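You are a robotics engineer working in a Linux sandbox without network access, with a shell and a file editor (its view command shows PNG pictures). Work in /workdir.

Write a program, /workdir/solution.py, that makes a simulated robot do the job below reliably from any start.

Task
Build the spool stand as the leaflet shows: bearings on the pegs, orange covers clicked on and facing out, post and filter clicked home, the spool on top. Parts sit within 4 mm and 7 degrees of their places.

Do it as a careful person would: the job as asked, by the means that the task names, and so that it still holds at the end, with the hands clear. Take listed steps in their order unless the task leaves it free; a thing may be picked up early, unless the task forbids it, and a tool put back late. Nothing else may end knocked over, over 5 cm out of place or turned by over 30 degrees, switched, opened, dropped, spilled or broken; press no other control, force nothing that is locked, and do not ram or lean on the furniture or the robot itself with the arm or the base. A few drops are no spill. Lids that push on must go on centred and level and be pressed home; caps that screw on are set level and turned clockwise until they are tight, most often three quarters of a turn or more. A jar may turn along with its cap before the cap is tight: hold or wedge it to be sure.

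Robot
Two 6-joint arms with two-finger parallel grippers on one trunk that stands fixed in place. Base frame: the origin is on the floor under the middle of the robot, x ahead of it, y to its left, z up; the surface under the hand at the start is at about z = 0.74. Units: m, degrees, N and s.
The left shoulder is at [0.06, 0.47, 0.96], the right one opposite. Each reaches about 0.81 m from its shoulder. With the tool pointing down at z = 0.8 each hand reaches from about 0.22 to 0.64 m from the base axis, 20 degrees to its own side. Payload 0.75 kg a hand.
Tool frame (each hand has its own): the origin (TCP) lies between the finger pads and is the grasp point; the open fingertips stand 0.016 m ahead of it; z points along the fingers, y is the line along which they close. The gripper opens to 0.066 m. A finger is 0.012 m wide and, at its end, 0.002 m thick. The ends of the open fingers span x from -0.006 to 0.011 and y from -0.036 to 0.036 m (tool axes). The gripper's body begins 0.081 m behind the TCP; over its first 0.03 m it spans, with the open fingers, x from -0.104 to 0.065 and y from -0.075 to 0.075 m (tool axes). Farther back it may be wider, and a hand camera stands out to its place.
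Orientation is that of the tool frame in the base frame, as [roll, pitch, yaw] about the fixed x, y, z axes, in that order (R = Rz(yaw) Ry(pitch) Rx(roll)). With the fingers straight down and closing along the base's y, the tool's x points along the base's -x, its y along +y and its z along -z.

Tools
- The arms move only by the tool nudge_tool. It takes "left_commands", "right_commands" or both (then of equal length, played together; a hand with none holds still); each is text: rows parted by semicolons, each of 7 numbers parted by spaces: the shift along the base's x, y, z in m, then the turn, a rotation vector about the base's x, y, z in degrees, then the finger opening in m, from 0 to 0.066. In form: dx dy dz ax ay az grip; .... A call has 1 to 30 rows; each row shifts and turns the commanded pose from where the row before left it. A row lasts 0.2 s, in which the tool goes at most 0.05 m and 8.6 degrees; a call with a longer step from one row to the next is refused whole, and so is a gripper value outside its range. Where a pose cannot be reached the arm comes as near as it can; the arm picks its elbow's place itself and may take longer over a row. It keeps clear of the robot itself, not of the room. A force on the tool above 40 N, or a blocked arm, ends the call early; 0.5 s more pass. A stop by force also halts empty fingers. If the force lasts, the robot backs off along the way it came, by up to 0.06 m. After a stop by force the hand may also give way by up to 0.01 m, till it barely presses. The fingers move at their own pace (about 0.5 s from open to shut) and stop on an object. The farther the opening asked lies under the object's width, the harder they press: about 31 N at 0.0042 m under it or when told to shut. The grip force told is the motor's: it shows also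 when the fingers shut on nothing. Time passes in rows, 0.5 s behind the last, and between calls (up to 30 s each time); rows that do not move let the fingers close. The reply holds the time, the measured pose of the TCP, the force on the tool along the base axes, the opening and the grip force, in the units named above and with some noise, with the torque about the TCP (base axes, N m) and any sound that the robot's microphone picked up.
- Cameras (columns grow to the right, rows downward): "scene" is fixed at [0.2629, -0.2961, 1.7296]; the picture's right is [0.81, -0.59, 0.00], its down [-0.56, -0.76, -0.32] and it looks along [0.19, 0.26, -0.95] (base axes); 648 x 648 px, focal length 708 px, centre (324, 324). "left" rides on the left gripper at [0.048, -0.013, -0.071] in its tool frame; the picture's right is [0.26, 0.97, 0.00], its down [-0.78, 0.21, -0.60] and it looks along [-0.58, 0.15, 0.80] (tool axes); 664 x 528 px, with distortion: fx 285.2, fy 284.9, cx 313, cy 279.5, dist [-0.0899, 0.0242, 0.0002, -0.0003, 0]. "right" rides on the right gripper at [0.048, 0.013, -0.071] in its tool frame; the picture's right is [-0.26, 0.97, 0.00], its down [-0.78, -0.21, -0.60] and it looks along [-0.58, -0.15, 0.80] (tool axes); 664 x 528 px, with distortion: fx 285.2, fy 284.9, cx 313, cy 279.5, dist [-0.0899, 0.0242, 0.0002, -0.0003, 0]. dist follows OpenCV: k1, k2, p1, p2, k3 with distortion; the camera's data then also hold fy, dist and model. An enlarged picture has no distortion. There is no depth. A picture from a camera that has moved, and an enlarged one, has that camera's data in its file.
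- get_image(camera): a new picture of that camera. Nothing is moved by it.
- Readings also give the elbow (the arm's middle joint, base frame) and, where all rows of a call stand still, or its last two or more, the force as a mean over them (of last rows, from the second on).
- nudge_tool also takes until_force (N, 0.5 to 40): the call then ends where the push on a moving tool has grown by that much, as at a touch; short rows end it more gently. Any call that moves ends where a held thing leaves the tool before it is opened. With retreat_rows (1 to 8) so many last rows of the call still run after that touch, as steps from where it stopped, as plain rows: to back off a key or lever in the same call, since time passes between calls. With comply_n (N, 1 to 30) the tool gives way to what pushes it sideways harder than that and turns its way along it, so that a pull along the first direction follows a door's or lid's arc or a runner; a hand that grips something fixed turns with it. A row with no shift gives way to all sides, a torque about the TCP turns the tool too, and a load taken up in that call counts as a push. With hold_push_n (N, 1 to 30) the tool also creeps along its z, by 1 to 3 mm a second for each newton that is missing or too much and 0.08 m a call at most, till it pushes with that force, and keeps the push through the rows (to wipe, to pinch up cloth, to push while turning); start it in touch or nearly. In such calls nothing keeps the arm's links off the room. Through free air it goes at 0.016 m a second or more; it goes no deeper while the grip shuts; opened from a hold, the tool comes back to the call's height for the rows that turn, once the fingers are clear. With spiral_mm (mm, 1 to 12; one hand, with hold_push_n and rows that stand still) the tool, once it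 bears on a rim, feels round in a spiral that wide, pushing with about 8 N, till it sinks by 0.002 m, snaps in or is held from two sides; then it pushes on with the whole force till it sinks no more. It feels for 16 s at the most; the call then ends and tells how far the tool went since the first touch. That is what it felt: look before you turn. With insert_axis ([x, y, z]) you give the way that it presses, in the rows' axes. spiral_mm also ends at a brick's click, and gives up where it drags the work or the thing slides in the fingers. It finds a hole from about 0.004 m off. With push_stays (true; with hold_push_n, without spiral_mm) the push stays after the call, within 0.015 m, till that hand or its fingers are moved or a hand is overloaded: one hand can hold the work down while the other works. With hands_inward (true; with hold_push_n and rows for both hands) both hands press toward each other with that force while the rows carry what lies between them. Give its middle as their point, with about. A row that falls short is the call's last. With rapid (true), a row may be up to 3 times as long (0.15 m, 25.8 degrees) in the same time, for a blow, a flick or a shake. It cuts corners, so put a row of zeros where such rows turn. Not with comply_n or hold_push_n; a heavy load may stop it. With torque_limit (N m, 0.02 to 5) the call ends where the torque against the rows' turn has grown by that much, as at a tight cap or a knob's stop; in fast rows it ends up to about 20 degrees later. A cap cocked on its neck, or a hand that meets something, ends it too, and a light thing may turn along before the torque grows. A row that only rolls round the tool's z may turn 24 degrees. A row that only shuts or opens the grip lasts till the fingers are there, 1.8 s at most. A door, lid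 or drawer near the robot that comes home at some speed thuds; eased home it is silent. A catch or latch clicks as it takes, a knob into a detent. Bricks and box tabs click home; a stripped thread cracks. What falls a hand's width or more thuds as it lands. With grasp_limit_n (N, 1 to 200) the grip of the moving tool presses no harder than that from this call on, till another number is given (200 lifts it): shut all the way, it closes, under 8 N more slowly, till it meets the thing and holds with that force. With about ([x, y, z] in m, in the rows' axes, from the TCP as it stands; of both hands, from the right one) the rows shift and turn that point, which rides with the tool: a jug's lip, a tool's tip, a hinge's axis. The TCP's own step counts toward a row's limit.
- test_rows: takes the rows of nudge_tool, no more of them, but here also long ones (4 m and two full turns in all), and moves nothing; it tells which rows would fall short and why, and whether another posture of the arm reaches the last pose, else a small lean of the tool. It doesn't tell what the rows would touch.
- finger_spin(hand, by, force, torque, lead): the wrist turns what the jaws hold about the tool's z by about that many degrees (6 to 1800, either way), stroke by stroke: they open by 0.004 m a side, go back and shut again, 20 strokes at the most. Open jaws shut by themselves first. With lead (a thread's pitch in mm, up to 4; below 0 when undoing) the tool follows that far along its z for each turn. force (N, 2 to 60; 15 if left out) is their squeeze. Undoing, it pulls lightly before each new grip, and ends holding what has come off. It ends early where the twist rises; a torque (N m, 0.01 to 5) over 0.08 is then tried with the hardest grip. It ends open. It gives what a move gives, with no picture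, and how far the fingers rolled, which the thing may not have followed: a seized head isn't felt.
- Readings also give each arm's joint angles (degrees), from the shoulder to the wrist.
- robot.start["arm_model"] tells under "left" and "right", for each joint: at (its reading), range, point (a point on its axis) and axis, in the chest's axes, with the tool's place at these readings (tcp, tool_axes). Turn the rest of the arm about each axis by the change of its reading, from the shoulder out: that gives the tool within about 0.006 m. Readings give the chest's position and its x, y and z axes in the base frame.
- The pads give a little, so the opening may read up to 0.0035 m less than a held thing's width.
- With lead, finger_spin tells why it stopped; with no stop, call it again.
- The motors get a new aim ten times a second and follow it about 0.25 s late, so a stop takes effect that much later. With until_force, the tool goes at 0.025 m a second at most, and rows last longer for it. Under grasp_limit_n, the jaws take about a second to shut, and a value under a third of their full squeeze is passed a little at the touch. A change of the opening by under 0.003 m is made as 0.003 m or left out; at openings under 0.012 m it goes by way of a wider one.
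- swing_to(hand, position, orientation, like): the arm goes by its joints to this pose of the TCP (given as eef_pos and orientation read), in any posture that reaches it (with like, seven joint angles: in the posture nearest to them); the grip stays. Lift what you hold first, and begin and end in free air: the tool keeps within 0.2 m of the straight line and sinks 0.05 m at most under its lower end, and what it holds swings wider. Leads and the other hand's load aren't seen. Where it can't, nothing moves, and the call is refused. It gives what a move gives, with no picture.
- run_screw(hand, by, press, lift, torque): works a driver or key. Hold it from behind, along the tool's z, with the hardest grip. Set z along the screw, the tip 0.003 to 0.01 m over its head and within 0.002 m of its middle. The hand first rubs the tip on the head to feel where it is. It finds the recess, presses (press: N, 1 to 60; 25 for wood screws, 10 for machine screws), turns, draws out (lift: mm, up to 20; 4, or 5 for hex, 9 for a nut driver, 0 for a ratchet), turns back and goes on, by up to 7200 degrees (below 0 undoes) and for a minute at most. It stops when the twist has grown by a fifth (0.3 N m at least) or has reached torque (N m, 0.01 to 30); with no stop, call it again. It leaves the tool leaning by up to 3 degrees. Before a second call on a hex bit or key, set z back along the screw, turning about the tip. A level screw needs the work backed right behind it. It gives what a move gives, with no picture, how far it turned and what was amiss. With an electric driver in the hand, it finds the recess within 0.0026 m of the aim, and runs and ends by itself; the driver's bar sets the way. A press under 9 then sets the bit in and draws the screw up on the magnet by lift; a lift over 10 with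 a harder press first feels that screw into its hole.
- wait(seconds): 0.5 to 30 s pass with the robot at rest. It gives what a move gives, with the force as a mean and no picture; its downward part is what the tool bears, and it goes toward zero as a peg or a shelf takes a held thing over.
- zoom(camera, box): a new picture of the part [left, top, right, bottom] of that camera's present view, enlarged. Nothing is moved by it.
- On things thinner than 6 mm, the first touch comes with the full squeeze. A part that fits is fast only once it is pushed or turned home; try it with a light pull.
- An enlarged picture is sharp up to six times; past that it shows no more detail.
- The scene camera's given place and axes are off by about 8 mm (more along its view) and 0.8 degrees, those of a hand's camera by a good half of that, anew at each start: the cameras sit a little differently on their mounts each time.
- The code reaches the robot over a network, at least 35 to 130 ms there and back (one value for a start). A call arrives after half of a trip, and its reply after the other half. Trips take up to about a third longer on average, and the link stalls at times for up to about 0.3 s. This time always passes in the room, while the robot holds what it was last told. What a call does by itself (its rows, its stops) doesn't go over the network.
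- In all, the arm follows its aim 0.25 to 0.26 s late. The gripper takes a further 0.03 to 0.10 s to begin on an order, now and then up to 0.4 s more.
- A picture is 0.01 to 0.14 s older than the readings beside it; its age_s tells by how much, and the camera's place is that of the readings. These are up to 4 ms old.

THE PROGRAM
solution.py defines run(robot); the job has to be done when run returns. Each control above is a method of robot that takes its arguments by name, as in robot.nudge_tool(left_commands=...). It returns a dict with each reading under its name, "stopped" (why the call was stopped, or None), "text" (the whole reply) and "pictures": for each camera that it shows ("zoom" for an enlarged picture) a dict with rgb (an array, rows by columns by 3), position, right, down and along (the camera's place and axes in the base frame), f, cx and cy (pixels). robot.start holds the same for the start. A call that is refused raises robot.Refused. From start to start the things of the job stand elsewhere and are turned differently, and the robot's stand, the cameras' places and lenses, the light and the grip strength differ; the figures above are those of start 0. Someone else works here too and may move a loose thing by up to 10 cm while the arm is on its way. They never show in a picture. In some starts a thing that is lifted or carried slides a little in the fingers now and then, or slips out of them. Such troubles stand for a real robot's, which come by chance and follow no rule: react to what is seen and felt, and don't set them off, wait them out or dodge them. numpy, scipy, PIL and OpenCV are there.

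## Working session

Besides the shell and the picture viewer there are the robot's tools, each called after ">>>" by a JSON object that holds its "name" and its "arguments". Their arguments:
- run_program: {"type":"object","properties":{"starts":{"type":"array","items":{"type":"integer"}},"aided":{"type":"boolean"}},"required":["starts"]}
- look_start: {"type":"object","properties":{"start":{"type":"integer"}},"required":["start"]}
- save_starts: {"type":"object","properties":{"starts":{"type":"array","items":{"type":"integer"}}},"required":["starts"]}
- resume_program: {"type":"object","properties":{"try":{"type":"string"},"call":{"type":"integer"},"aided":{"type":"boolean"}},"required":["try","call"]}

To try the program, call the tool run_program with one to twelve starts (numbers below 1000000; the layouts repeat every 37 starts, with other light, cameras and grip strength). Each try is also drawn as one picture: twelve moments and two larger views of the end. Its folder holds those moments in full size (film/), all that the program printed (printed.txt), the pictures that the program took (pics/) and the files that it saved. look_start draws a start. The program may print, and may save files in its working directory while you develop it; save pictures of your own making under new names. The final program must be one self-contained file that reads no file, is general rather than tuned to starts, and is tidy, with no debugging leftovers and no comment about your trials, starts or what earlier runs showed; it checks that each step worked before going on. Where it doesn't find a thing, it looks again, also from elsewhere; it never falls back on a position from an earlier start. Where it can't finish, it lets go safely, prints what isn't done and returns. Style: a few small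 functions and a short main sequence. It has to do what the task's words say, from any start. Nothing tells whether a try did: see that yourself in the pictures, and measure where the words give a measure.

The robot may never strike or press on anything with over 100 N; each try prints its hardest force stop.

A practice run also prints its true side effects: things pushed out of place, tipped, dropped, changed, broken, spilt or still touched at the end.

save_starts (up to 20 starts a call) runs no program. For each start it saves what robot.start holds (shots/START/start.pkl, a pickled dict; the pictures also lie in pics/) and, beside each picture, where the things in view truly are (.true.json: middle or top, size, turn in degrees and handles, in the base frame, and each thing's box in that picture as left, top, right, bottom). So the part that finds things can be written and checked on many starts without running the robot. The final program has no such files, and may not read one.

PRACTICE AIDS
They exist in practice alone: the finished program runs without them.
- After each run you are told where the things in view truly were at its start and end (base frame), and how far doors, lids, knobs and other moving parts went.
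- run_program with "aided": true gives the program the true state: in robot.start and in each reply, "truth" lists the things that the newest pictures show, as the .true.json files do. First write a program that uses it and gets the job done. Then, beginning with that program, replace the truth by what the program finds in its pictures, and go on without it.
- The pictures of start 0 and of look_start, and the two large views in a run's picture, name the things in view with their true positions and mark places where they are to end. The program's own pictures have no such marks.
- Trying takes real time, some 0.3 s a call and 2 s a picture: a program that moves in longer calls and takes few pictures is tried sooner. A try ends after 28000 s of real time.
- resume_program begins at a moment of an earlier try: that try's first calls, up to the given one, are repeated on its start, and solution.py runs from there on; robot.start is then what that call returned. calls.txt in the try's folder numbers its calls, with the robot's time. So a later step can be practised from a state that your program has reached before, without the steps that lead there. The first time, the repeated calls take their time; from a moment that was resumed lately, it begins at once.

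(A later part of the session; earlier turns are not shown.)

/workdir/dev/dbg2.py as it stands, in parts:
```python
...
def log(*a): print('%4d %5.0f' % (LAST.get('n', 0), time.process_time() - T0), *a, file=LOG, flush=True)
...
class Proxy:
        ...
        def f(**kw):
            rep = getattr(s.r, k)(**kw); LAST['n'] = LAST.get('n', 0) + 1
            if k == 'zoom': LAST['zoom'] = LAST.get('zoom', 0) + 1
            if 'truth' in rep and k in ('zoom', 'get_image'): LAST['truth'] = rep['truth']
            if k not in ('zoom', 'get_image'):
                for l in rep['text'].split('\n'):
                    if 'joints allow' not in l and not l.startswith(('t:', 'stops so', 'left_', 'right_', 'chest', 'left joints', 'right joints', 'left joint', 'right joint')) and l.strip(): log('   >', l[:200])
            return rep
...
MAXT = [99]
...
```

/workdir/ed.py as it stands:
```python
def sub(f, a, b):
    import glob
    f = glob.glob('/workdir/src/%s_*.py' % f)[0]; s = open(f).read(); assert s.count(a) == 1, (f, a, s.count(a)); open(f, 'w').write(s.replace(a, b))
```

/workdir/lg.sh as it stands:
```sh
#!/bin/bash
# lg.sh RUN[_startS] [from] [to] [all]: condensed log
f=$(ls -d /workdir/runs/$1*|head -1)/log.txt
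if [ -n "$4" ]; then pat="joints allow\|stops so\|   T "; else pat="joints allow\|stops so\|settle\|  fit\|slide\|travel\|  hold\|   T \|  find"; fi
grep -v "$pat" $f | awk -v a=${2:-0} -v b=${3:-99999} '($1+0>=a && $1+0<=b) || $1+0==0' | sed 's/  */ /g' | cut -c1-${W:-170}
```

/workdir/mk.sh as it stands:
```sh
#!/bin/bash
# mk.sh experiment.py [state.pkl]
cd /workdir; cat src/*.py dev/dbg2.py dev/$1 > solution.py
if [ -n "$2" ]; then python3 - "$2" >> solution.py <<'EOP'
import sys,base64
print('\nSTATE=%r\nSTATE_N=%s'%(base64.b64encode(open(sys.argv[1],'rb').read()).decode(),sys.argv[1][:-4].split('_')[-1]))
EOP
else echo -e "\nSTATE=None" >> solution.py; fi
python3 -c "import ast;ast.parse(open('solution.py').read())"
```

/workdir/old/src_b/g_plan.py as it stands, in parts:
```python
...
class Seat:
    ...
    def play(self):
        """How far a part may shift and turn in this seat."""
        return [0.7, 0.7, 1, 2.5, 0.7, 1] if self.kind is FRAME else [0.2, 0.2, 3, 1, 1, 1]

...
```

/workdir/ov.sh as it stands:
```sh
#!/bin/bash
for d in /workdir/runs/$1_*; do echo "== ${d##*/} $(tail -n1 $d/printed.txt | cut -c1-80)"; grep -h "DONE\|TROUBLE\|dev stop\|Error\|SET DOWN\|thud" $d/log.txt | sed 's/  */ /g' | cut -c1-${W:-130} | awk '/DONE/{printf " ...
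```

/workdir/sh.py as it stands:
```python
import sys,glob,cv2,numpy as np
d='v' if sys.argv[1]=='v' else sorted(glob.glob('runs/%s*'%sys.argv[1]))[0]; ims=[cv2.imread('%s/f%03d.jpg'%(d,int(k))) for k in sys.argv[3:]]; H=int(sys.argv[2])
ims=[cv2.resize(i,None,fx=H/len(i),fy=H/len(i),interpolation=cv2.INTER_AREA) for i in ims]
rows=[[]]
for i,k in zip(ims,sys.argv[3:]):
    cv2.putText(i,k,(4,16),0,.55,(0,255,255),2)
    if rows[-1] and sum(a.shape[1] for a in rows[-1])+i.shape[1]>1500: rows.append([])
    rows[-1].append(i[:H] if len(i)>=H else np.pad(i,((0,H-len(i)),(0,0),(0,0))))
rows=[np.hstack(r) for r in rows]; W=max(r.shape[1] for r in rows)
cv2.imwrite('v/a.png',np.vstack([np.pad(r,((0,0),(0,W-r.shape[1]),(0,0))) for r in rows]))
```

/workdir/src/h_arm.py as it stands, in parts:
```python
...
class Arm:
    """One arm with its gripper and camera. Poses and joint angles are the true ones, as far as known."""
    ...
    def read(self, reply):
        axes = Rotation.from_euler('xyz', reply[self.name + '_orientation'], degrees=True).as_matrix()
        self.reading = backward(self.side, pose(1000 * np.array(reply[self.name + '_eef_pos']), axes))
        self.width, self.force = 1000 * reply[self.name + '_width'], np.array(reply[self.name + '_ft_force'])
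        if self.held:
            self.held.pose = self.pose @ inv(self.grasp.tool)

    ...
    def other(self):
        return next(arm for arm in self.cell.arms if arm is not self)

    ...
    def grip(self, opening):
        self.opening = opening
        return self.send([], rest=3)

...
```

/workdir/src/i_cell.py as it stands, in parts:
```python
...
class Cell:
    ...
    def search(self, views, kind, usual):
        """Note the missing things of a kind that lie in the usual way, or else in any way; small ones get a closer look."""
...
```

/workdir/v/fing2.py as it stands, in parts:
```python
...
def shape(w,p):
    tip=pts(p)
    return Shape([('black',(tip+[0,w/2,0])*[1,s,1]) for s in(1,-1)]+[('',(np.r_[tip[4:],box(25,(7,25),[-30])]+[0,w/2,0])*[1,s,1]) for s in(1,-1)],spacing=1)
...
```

```bash
cd /workdir && cat > v/depths.py <<'EOF'
import glob,re,sys
k=int(sys.argv[1])
for d in sorted(glob.glob('/workdir/runs/'+sys.argv[2])):
    try: L=open(d+'/log.txt').read().split('\n')
    except: continue
    cur=0;out=[]
    for l in L:
        m=re.search(r'DONE (\d+)',l)
        if m: cur=int(m[1])+1
        if cur==k:
            m=re.search(r'MISS \[(.*?)\]',l)
            if m:
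                v=[float(x) for x in m[1].split()]
                if v[2]<float(sys.argv[3]): out.append('%.1f'%v[2])
            if ' bear ' in l:
                if out and out[-1][0]=='P': out.pop()
                out.append('P'+l.split()[3])
            if 'TROUBLE' in l: out.append('T')
    if out: print(d[-9:],' '.join(out)[:170])
EOF
python3 v/depths.py 9 '04[7-9]_*' 12.3
```

```text
7_start46 10.7 8.3 5.5 1.3 3.3 P16 0.6
7_start48 T 11.5 10.5 9.1 8.9 8.5 8.4 9.7 8.0 6.5 2.3 2.1 P12 0.7
7_start51 11.8 8.6 7.3 5.0 2.0 P12 1.1
7_start60 11.8 8.5 6.2 2.4 2.2 P8 0.9
7_start76 T T T 8.4 7.4 4.8 1.7 P12 0.8
7_start78 9.2 8.2 6.8 3.2 3.0 P16 1.2
7_start81 9.7 8.8 8.6 5.7 2.4 2.6 P12 1.2
_start111 11.0 8.0 6.3 2.4 1.9 P12 0.6
_start112 9.4 7.0 4.8 2.0 P12 0.7
_start114 11.1 8.9 7.0 4.1 2.5 P16 0.6
_start116 10.7 8.7 11.7 9.4 7.0 3.6 2.8 P12 0.6
_start117 10.5 8.9 7.4 6.0 2.2 P16 1.1
_start119 10.1 6.9 3.6 2.0 P16 0.5
_start121 12.1 9.4 9.2 5.8 2.0 2.1 P12 0.8
_start123 T 11.7 8.6 7.6 7.6 7.6 7.6 8.2 7.9 7.9 8.3 8.6 8.0 7.9 7.9 8.3 8.8 8.7 9.1 9.6 9.6 8.4 8.4 8.4 8.4 8.7 8.7 9.7 8.7 T 11.1 10.4 8.0 4.8 2.1 2.0 P12 0.9
_start124 10.2 7.8 4.0 1.4 1.4 P12 0.6
_start126 T 11.2 9.6 6.6 5.3 4.5 P16 1.6
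_start127 11.9 12.1 10.4 7.3 4.8 3.5 P16 1.1
_start128 10.3 8.6 10.9 9.5 7.7 5.4 0.9 1.5 P20 -0.5
_start130 9.9 7.4 4.5 2.3 P12 0.8
```

```bash
cd /workdir && W=260 ./lg.sh 049_start123 1060 1083 all | cut -c1-250; W=200 ./lg.sh 049_start123 1207 1262 | grep "route\|SET\|MISS\|grip.* 0 "
```

```text
1060 226 fit f221 bas 0.94 fra 0.51 fra 0.79 bea 0.15 bea 0.45 cov 0.90 pos 0.63 fil 0.76 cov 0.87 fin 0.80 fra[-0.6 -0.1 1.3 3.1 0.3 0. ] fra[ 0.5 -0.1 0.7 1.9 -0.3 0. ] fil[ 0. -0.4 0. 1.5 -0.1 -0.3]
1060 226 MISS [ 0.2 0.2 11.7 -0.6 -0.2 -0.4] tilt 1 0
1061 227 settle right None miss [ 0. -0.2 -0.6 0.5 -0.4 -0.5] F [-3.2 -4.5 3.5]
1063 228 fit f222 bas 0.94 fra 0.62 fra 0.77 bea 0.11 bea 0.45 cov 0.91 pos 0.58 fil 0.76 cov 0.84 fin 0.79 fra[-0.5 -0.1 1.3 3.3 0.2 0. ] fra[ 0.6 0. 0.6 1.9 -0.3 0. ] fil[-0. -0.5 0.1 1.6 0.2 -0.2]
1063 228 MISS [-0.1 0.2 8.6 -0.7 -0.3 -0.7] tilt 1 0
1065 228 settle right None miss [-0.2 -0.4 1.4 0.2 0.1 -0.3] F [-3.1 -3.3 4.7]
1067 229 fit f223 bas 0.94 fra 0.67 fra 0.78 bea 0.11 cov 0.84 bea 0.55 cov 0.90 pos 0.61 fil 0.74 fin 0.76 fra[-0.5 -0.1 1.2 3.5 0.4 -0. ] fra[ 0.5 -0.1 0.7 1.9 -0.2 0. ] fil[ 0.1 -0.5 -0.1 1.4 -0.2 -0.2]
1067 229 MISS [-0.2 0.8 7.6 0. 0.1 0.2] tilt 0 0
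1069 229 settle right None miss [-0.4 -0.7 2.9 -0.1 0. 0.2] F [-10.6 -10.3 8.6]
1071 230 fit f224 bas 0.95 fra 0.65 fra 0.77 bea 0.11 bea 0.55 cov 0.90 pos 0.62 fil 0.76 cov 0.81 fin 0.77 fra[-0.5 -0.1 1.2 3.5 0.3 0. ] fra[ 0.4 -0.1 0.8 1.9 -0.2 0.1] fil[-0. -0.4 0. 1.5 0.1 -0.3]
1071 230 MISS [-0.2 0.8 7.6 0.1 0. 0.1] tilt 0 0
1073 230 settle right None miss [-0.2 -0.6 2.7 -0.3 0.1 0.3] F [-13.7 -14.6 9.2]
1075 231 fit f225 bas 0.95 fra 0.67 fra 0.78 bea 0.11 cov 0.81 bea 0.55 cov 0.90 pos 0.61 fil 0.74 fin 0.77 fra[-0.5 -0.1 1.2 3.5 0.4 -0. ] fra[ 0.5 -0.1 0.7 1.9 -0.2 0.1] fil[ 0. -0.5 -0. 1.5 -0. -0.2]
1075 231 MISS [-0.2 0.8 7.6 0.3 0.2 0.2] tilt 0 0
1080 231 settle right None miss [-0.4 -0.8 -1.2 0. -0.4 -0.3] F [ 0.5 1.1 -5. ]
1082 232 fit f226 bas 0.95 fra 0.67 fra 0.77 bea 0.11 cov 0.81 bea 0.55 cov 0.90 pos 0.63 fil 0.74 fin 0.77 fra[-0.5 -0.1 1.3 3.4 0.3 0. ] fra[ 0.5 -0.1 0.7 1.9 -0.2 0.1] fil[ 0. -0.5 -0. 1.5 0.1 -0.4]
1082 232 MISS [-0.2 0.8 7.6 -0.3 0.1 -0.3] tilt 0 0
1207 254 grip right 0 22.8 F [12.2 15.7 -7.8]
1234 256 route filter 3.2 1 at [ 9.6 -0. 34.1] z [-0.9 -0. -0.5] y [ 0. -1. 0.] w 24 tw 0 => None
1243 259 MISS [-0.9 -0.6 17.2 0.3 -1.4 -1.7] tilt 1 0
1247 260 MISS [ 1. 0.7 12.7 0.8 0.3 0.6] tilt 1 0
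1253 261 MISS [ 0. 0.1 11.1 -0.1 0.6 0.4] tilt 1 0
1257 262 MISS [ 0. -0.2 10.4 -1.2 0.6 -0.1] tilt 1 0
1261 263 MISS [ 0. 0.6 8. -0.4 0.4 0.1] tilt 1 0
```

```bash
cd /workdir && python3 sh.py 049_start123 560 224
```

```text
(no output)
```

View /workdir/v/a.png

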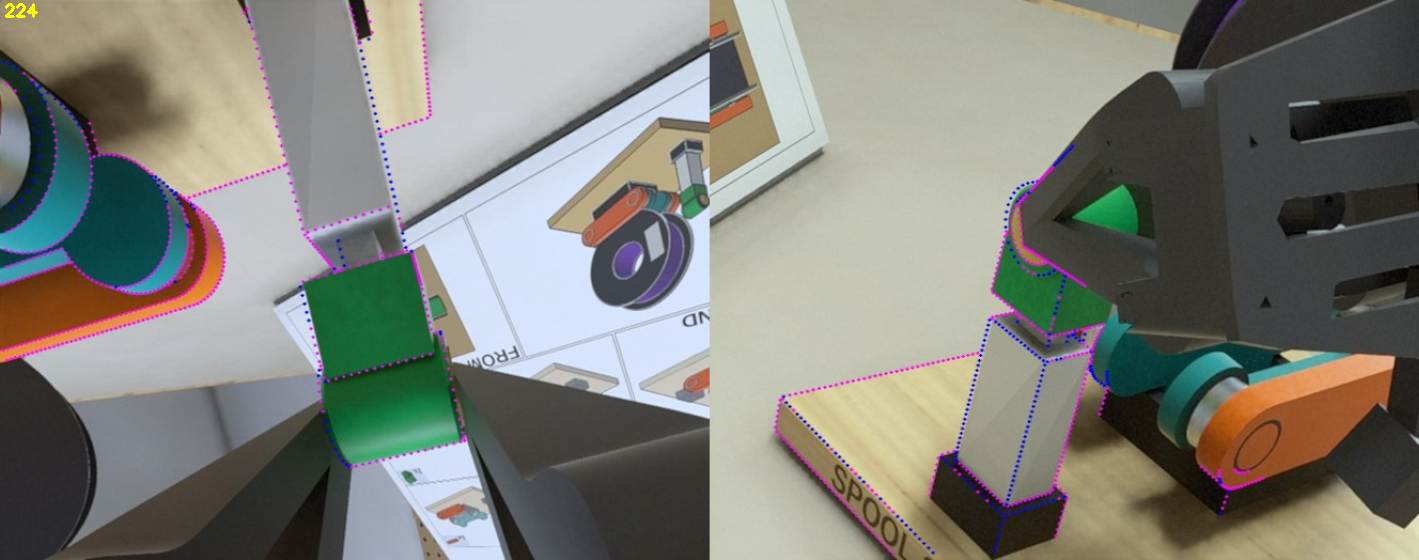

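```bash
cd /workdir && cat > v/steps.py <<'EOF'
import glob,re,sys,collections
R=collections.defaultdict(list)
for d in sorted(glob.glob('/workdir/runs/'+sys.argv[1])):
    try: L=open(d+'/log.txt').read().split('\n')
    except: continue
    n=0
    for l in L:
        n+=' MISS ' in l
        m=re.search(r'DONE (\d+) (\w+)',l)
        if m: R[m[2]].append((n,d.split('start')[1],m[1])); n=0
for k,v in R.items():
    v.sort(reverse=True); print(k,len(v),'median',v[len(v)//2][0],' '.join('%d(%s:%s)'%x for x in v[:7]))
EOF
python3 v/steps.py '04[6-9]_*'
```

```text
frame 58 median 10 18(9:1) 14(53:1) 14(121:0) 14(112:1) 13(48:1) 13(46:0) 13(45:1)
bearing 114 median 6 29(78:3) 26(23:3) 20(124:3) 12(126:3) 11(76:3) 10(123:3) 9(78:6)
cover 57 median 8 19(128:7) 17(128:4) 16(47:4) 15(119:4) 13(126:4) 12(81:7) 11(38:7)
post 28 median 8 19(119:8) 11(76:8) 11(60:8) 10(126:8) 10(111:8) 9(81:8) 9(51:8)
filter 28 median 8 39(123:9) 16(48:9) 13(47:9) 12(128:9) 10(13:9) 10(116:9) 9(9:9)
spool 26 median 7 41(51:10) 9(45:10) 9(119:10) 9(114:10) 8(9:10) 8(46:10) 8(38:10)
```

```bash
cd /workdir && python3 v/depths.py 3 '047_start78' 17; python3 v/depths.py 3 '046_start23' 17;  python3 v/depths.py 3 '049_start124' 17; python3 v/depths.py 3 '049_start126' 17; python3 v/depths.py 7 '049_start128' 9; python3 v/depths.py 4 '049_start128' 9; python3 v/depths.py 8 '048_start119' 17; echo; W=250 ./lg.sh 049_start124 400 456 all | grep -v "travel\|slide" | cut -c1-200 | sed 's/settle right None//' | tail -32
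```

```text
7_start78 14.9 12.8 12.5 12.5 12.5 12.5 14.4 12.5 12.5 12.5 12.9 14.5 12.6 12.5 12.5 12.5 13.5 13.0 12.9 13.0 12.6 13.3 12.4 12.3 12.3 12.0
6_start23 14.3 13.3 13.2 13.3 14.5 13.5 13.3 13.1 13.3 15.9 14.6 13.2 13.0 12.9 12.8 13.5 12.5 13.0 12.8 12.4 11.8 11.2 10.9
_start124 14.9 13.7 13.2 16.0 14.1 12.4 12.1 12.2 T 13.4 12.2 13.0 16.1 13.7 12.1 12.1 12.1
_start126 15.4 12.8 12.3 11.7 T T 16.5 14.3 12.8 11.7 11.6 11.9
_start128 T 7.7 7.4 4.7 4.0 3.4 2.0 1.2 T T 8.0 4.7 5.8 6.3 4.2 3.0 3.9 3.6 1.7 1.3 1.8
_start128 7.5 5.5 4.5 4.3 4.4 4.0 4.4 6.4 3.7 2.9 2.5 2.6 4.4 2.0 1.6 1.8
_start119 14.7 14.6 13.1 14.1 12.3 16.1 13.8 11.4 11.2 11.1 11.4 14.3 11.6 10.2 4.8 2.4 P8 0.4

 410 116 fit f091 bas 0.98 fra 0.88 fra 0.89 bea 0.44 bea 0.84 fin 0.81 fra[ 0.3 0.4 1.2 2.3 -0. 0.1] bea[ 0.2 -0. -1.3 -0. -5.1 -0.1]
 410 116 MISS [-0.7 -1.6 19.8 -4.7 -0.3 0.1] tilt 88 92
 414 116  miss [0.6 0.2 0.5 0.3 0.4 0. ] F [-2.4 -4.2 0.6]
 416 117 fit f092 bas 0.97 fra 0.90 fra 0.87 bea 0.25 bea 0.78 fin 0.84 fra[ 0.3 0.5 1.3 2.3 -0. 0.1]
 416 117 MISS [ 0.5 0.5 17.2 0.5 0. 0.2] tilt 93 92
 418 117  miss [ 0.3 0.5 -0.1 0.1 1.2 -0.2] F [ 5.3 6.9 -0.5]
 420 118 fit f093 bas 0.98 fra 0.88 fra 0.88 bea 0.33 bea 0.79 fin 0.85 fra[0.3 0.5 1.3 2.4 0. 0. ]
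 420 118 MISS [ 0.6 0.1 14.9 1.2 -0.1 0.3] tilt 94 92
 422 118  miss [-0. 0.5 -0.9 0. 2. -0.1] F [-10.7 -11.5 2.4]
 424 119 fit f094 bas 0.97 fra 0.89 fra 0.88 bea 0.74 bea 0.31 fin 0.84
 424 119 MISS [ 0.5 -1.5 13.7 4. -0.2 0.1] tilt 95 91
 426 119  miss [ 1.7 0.8 -2.9 -1.6 1.8 -0.2] F [12.7 16.4 0. ]
 428 120 fit f095 bas 0.97 fra 0.82 fra 0.88 bea 0.57 bea 0.76 fin 0.84 fra[ 0.3 -0. 0.3 -0.1 0.9 0.2]
 428 120 MISS [ 0.4 -3.1 13.2 2.2 -0.9 -1.5] tilt 92 90
 430 120  miss [-0.3 -0.8 0.1 -0.2 0.6 -0.3] F [ 0.3 0.7 -0.8]
 432 120 fit f096 bas 0.97 fra 0.90 fra 0.89 bea 0.38 bea 0.79 fin 0.86
 432 120 MISS [-1. 0.3 16. 0.7 -0.2 -0.1] tilt 91 90
 438 120  miss [ 0.1 -0.1 0.3 -0.1 1. -0.4] F [ 2.1 2.7 -0.2]
 440 121 fit f097 bas 0.97 fra 0.84 fra 0.88 bea 0.64 bea 0.82 fin 0.87 fra[ 0.2 -0. 0.4 0.1 1. 0.2]
 440 121 MISS [-0.1 0.3 14.1 1.1 -0.6 -0. ] tilt 91 90
 442 121  miss [ 0.7 -0.2 0.1 -0.4 1.6 -0. ] F [ 5.3 6. -0.7]
 444 122 fit f098 bas 0.97 fra 0.86 fra 0.90 bea 0.81 bea 0.65 fin 0.87 fra[0.3 0. 0.4 0.2 1. 0.1]
 444 122 MISS [-0.4 -0.1 12.4 1.3 -0. -0.3] tilt 91 90
 446 122  miss [ 2.1 -0.7 -0.9 -0.3 1.3 -0.1] F [13.4 15.6 -1.2]
 448 123 fit f099 bas 0.98 fra 0.85 fra 0.87 bea 0.80 bea 0.61 fin 0.85 fra[-0.2 0.1 0. -0.6 0.8 -0.3]
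 448 123 MISS [-0.1 -0.9 12.1 2.3 -0. 0.1] tilt 92 89
 450 123  miss [ 2.2 -0. -0.3 -1.4 0.8 0. ] F [ 8.2 9.1 -0.4]
 452 124 fit f100 bas 0.97 fra 0.85 fra 0.89 bea 0.84 bea 0.64 fin 0.85 fra[-0.4 -0. -0.6 -2. 0.4 0.1]
 452 124 MISS [-0.1 -0.9 12.2 2.2 0.6 -1.7] tilt 90 88
 453 124 grip right 30 29.8 F [-1.3 -0.3 0.5]
 456 124 fit f101 bas 0.96 fra 0.92 fra 0.73 bea 0.13 bea 0.36 fin 0.90 fra[-0.4 0.4 1.3 2.3 0.1 0.1] bea[ 0.1 0.1 -2. -0.2 -0.1 0. ]
 456 124 TROUBLE the bearing is not where it should be < gauge < g
```

```bash
cd /workdir && cat > v/rel.py <<'EOF'
import glob,re,sys,numpy as np
rows=[]
for d in sorted(glob.glob('/workdir/runs/'+sys.argv[1])):
    try: L=open(d+'/log.txt').read().split('\n')
    except: continue
    cur=0;last=None;rel=None;F=None;prev=None
    for l in L:
        m=re.search(r'DONE (\d+)',l)
        if m: cur=int(m[1])+1; last=rel=None
        if cur in eval(sys.argv[2]):
            m=re.search(r'MISS \[(.*?)\]',l)
            if m:
                v=[float(x) for x in m[1].split()]
                if rel: rows.append((d.split('start')[1],cur,rel,v)); rel=last=None
                else: prev=last; last=v
            m=re.search(r'settle.* F \[(.*?)\]',l)
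            if m: F=[float(x) for x in m[1].split()]
            if ' grip ' in l and last and not rel: rel=(last,F,prev and prev[2])
            if 'TROUBLE' in l:
                if rel: rows.append((d.split('start')[1],cur,rel,None))
                rel=last=None
ok=[r for r in rows if r[3]]
A=np.array([r[2][0] for r in ok]);B=np.array([r[3] for r in ok])
np.set_printoptions(precision=1,suppress=True)
print(len(ok)); print('release',np.percentile(A,[0,5,25,50,75,95,100],axis=0)); print('after',np.percentile(B,[0,5,25,50,75,95,100],axis=0))
for r in rows:
    if not r[3]: print(r)
EOF
python3 v/rel.py '04[4-9]_*' '(2,3,5,6)'; python3 v/rel.py '04[4-9]_*' '(4,7)'
```

```text
144
release [[-0.5 -1.1 11.2 -0.5 -2.1 -5.1]
 [-0.4 -0.7 11.7  0.5 -1.  -2.2]
 [-0.2 -0.6 11.9  1.8 -0.4 -0.6]
 [-0.  -0.4 12.   2.6 -0.1  0.2]
 [ 0.2 -0.2 12.1  3.7  0.4  0.7]
 [ 0.4  0.  12.2  4.9  0.8  2.4]
 [ 0.6  0.3 12.3  6.8  2.3  3.2]]
after [[-0.5 -1.1 10.9 -0.1 -2.  -5.1]
 [-0.4 -0.9 11.8  0.6 -1.  -2.2]
 [-0.2 -0.6 12.   1.9 -0.4 -0.6]
 [-0.1 -0.4 12.1  2.7  0.   0.1]
 [ 0.2 -0.2 12.1  3.7  0.4  0.7]
 [ 0.4  0.  12.2  4.9  1.1  2.4]
 [ 0.5  0.2 12.3  6.9  2.7  3.2]]
('124', 3, ([-0.1, -0.9, 12.2, 2.2, 0.6, -1.7], [8.2, 9.1, -0.4], 12.1), None)
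('126', 3, ([0.1, -1.5, 11.7, 3.1, -1.0, 1.7], [4.0, 5.6, -1.0], 12.3), None)
71
release [[-0.7 -0.8  1.2 -1.9 -0.5 -0.2]
 [-0.4 -0.5  1.2 -0.8 -0.2 -0.2]
 [-0.2 -0.2  1.3 -0.2 -0.   0. ]
 [ 0.  -0.1  1.4  0.1  0.   0. ]
 [ 0.2  0.2  1.5  0.3  0.1  0.1]
 [ 0.3  0.3  1.8  0.6  0.2  0.4]
 [ 0.4  0.4  1.9  0.9  0.3  0.6]]
after [[-0.3 -0.7  1.3 -4.1 -0.5 -0.2]
 [-0.3 -0.6  1.5 -1.5 -0.3 -0.2]
 [-0.1 -0.4  1.7 -0.5 -0.2 -0.1]
 [ 0.  -0.3  1.9 -0.1  0.   0. ]
 [ 0.1 -0.2  2.2  0.2  0.1  0.2]
 [ 0.1 -0.1  2.5  0.6  0.5  0.5]
 [ 0.2  0.3  3.6  1.2  0.8  0.9]]
('128', 7, ([-0.0, 0.6, 1.2, 0.2, 0.0, -0.3], [-3.2, -2.0, -4.3], 2.0), None)
```

```bash
cd /workdir && cat >> v/rel.py <<'EOF'
for r in sorted(ok,key=lambda r:-np.hypot(*r[2][0][:2]))[:12]: print(r)
EOF
python3 v/rel.py '04[4-9]_*' '(2,3,5,6)' | tail -12; W=250 ./lg.sh 049_start126 360 373 all | grep -v "travel\|slide" | cut -c1-170 | sed 's/settle right None//'; python3 sh.py 049_start124 400 100 101
```

```text
('21', 2, ([0.4, -1.1, 11.9, 3.1, 0.5, 1.2], [-1.1, -1.9, -0.4], 12.1), [0.3, -1.0, 12.1, 2.8, 0.5, 1.2])
('11', 5, ([-0.1, -1.0, 11.8, 2.4, 0.2, 0.5], [0.7, -0.3, 1.0], 12.3), [-0.2, -0.9, 12.1, 2.2, 0.2, 0.5])
('51', 3, ([0.1, -1.0, 11.9, 6.8, -0.1, -0.1], [-7.6, -6.2, 0.1], 12.2), [0.0, -1.1, 11.9, 6.9, 0.1, -0.2])
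('11', 3, ([0.4, -0.9, 12.1, 4.9, 0.1, -0.2], [3.5, 8.2, 1.1], 12.3), [0.3, -1.0, 12.1, 4.8, 0.1, -0.2])
('53', 5, ([0.2, -0.9, 12.2, 1.0, -0.0, -0.4], [-1.0, -4.2, 0.2], 12.2), [0.3, -0.9, 12.2, 2.0, 0.1, -0.4])
('46', 6, ([0.1, -0.9, 12.0, 3.8, -0.4, -0.6], [12.2, 11.1, 0.1], 12.0), [0.1, -0.9, 12.0, 3.6, -0.5, -0.7])
('121', 3, ([-0.5, -0.7, 12.2, 2.8, -0.8, -0.9], [11.3, 9.1, -0.1], 12.3), [-0.5, -0.7, 12.2, 2.8, -0.8, -0.9])
('22', 6, ([0.2, -0.8, 12.0, 4.9, -0.6, 2.5], [-14.8, -6.0, 6.1], 12.4), [0.3, -0.9, 12.1, 4.8, -0.8, 2.5])
('20', 2, ([0.4, -0.7, 12.3, 2.9, 0.1, 0.2], [-9.9, -7.7, 1.7], 12.3), [0.4, -0.9, 12.2, 3.1, -0.2, 0.3])
('20', 3, ([0.4, -0.7, 12.2, 4.1, 0.2, 1.1], [-6.8, -4.6, 3.3], 12.2), [0.4, -0.5, 12.3, 4.6, 0.1, 1.2])
('21', 5, ([0.4, -0.7, 12.0, 4.1, 0.8, 2.6], [2.5, 3.3, 0.6], 12.1), [0.4, -0.7, 12.0, 4.2, 0.8, 2.8])
('38', 6, ([0.5, -0.6, 11.9, 4.7, -0.0, -1.9], [15.0, 11.1, -0.1], 12.3), [0.5, -0.6, 11.9, 4.9, 0.2, -1.9])
 361 113 fit f087 bas 0.97 fra 0.91 fra 0.95 bea 0.94 bea 0.84 fin 0.86 fra[-0. 0.1 1.3 2.7 -0.2 0.2]
 361 113 MISS [-0. 0.9 12.8 1.3 -0.3 0. ] tilt 94 93
 363 113  miss [ 1.2 1.1 -0.1 -0.8 0.4 -0.4] F [5.7 7.7 0.3]
 365 113 fit f088 bas 0.97 fra 0.91 fra 0.93 bea 0.93 bea 0.84 fin 0.87
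 365 113 MISS [-1. -0.8 12.3 2.9 -0.4 0.5] tilt 93 91
 367 113  miss [-0.3 1.2 -1.4 -2.1 1.6 -0.6] F [ 4. 5.6 -1. ]
 369 114 fit f089 bas 0.97 fra 0.89 fra 0.94 bea 0.92 bea 0.85 fin 0.85
 369 114 MISS [ 0.1 -1.5 11.7 3.1 -1. 1.7] tilt 93 90
 370 114 grip right 30 30.6 F [ 2.2 2.9 -1.7]
 373 115 fit f090 bas 0.97 fra 0.94 fra 0.95 bea 0.10 bea 0.80 fin 0.89 fra[-0.5 0. 1.1 2.5 0.1 0.1]
 373 115 TROUBLE the bearing is not where it should be < gauge < g
```

View /workdir/v/a.png

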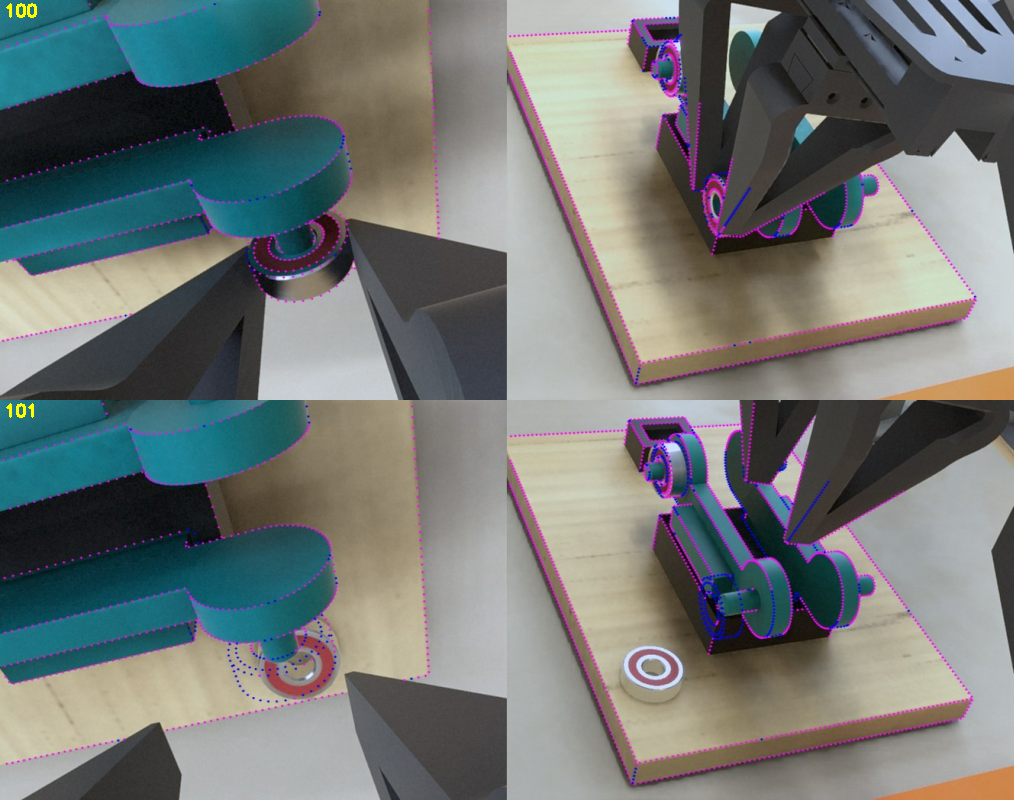

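```bash
cd /workdir && python3 - <<'EOF'
from ed import sub
sub('j', """        if inside > 1 and out < depths[-2] + 0.15:
""", """        if inside > 1 and out < depths[-2] + 0.15 and (aside < 0.65 + seat.play[0] or inside > 5):
""")
EOF
cat > dev/m15.py <<'EOF'
MAXT[0] = 26
PLAN = {}
_follow = Arm.follow
def follow(s, stops, learn=1.0):
    cell = s.cell
    if not PLAN:
        rng = np.random.default_rng(int(abs(cell.robot.start['pictures']['left']['rgb'].sum())))
        PLAN.update({k: [rng.integers(1, 5), rng.uniform(.2, .95)] if rng.random() < (.6 if k > 7 else .2) else [-1, 0] for k in range(11)}); log('PLAN', {k: v for k, v in PLAN.items() if v[0] > 0})
    names = [f.name for f in traceback.extract_stack()]
    if s.held and not s.other.held and ('travel' in names or 'pick' in names) and 'start_in' not in names:
        plan = PLAN[next(k for k, seat in enumerate(cell.seats) if not seat.done)]
        plan[0] -= 1
        if plan[0] == 0 or plan[0] > 0 and 'offer' in names:
            plan[0] = -1
            _follow(s, [s.q + plan[1] * (stops[0] - s.q)], learn); log('DROP', s.held.shape.name, s.held.middle)
            with contextlib.suppress(Trouble): held, s.held = s.held, None; s.grip(min(66, s.width + 6)); s.grip(s.opening)
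            s.held = held; s.grip(0)
    return _follow(s, stops, learn)
Arm.follow = follow
EOF
sed -i 's/"DONE\\|TROUBLE/"DROP\\|DONE\\|TROUBLE/' ov.sh; ./mk.sh m15.py; rm -rf old/src_i3; cp -r src old/src_i3; rm -rf runs/046_*/pics runs/047_*/pics runs/048_*/pics
```

```text
(no output)
```

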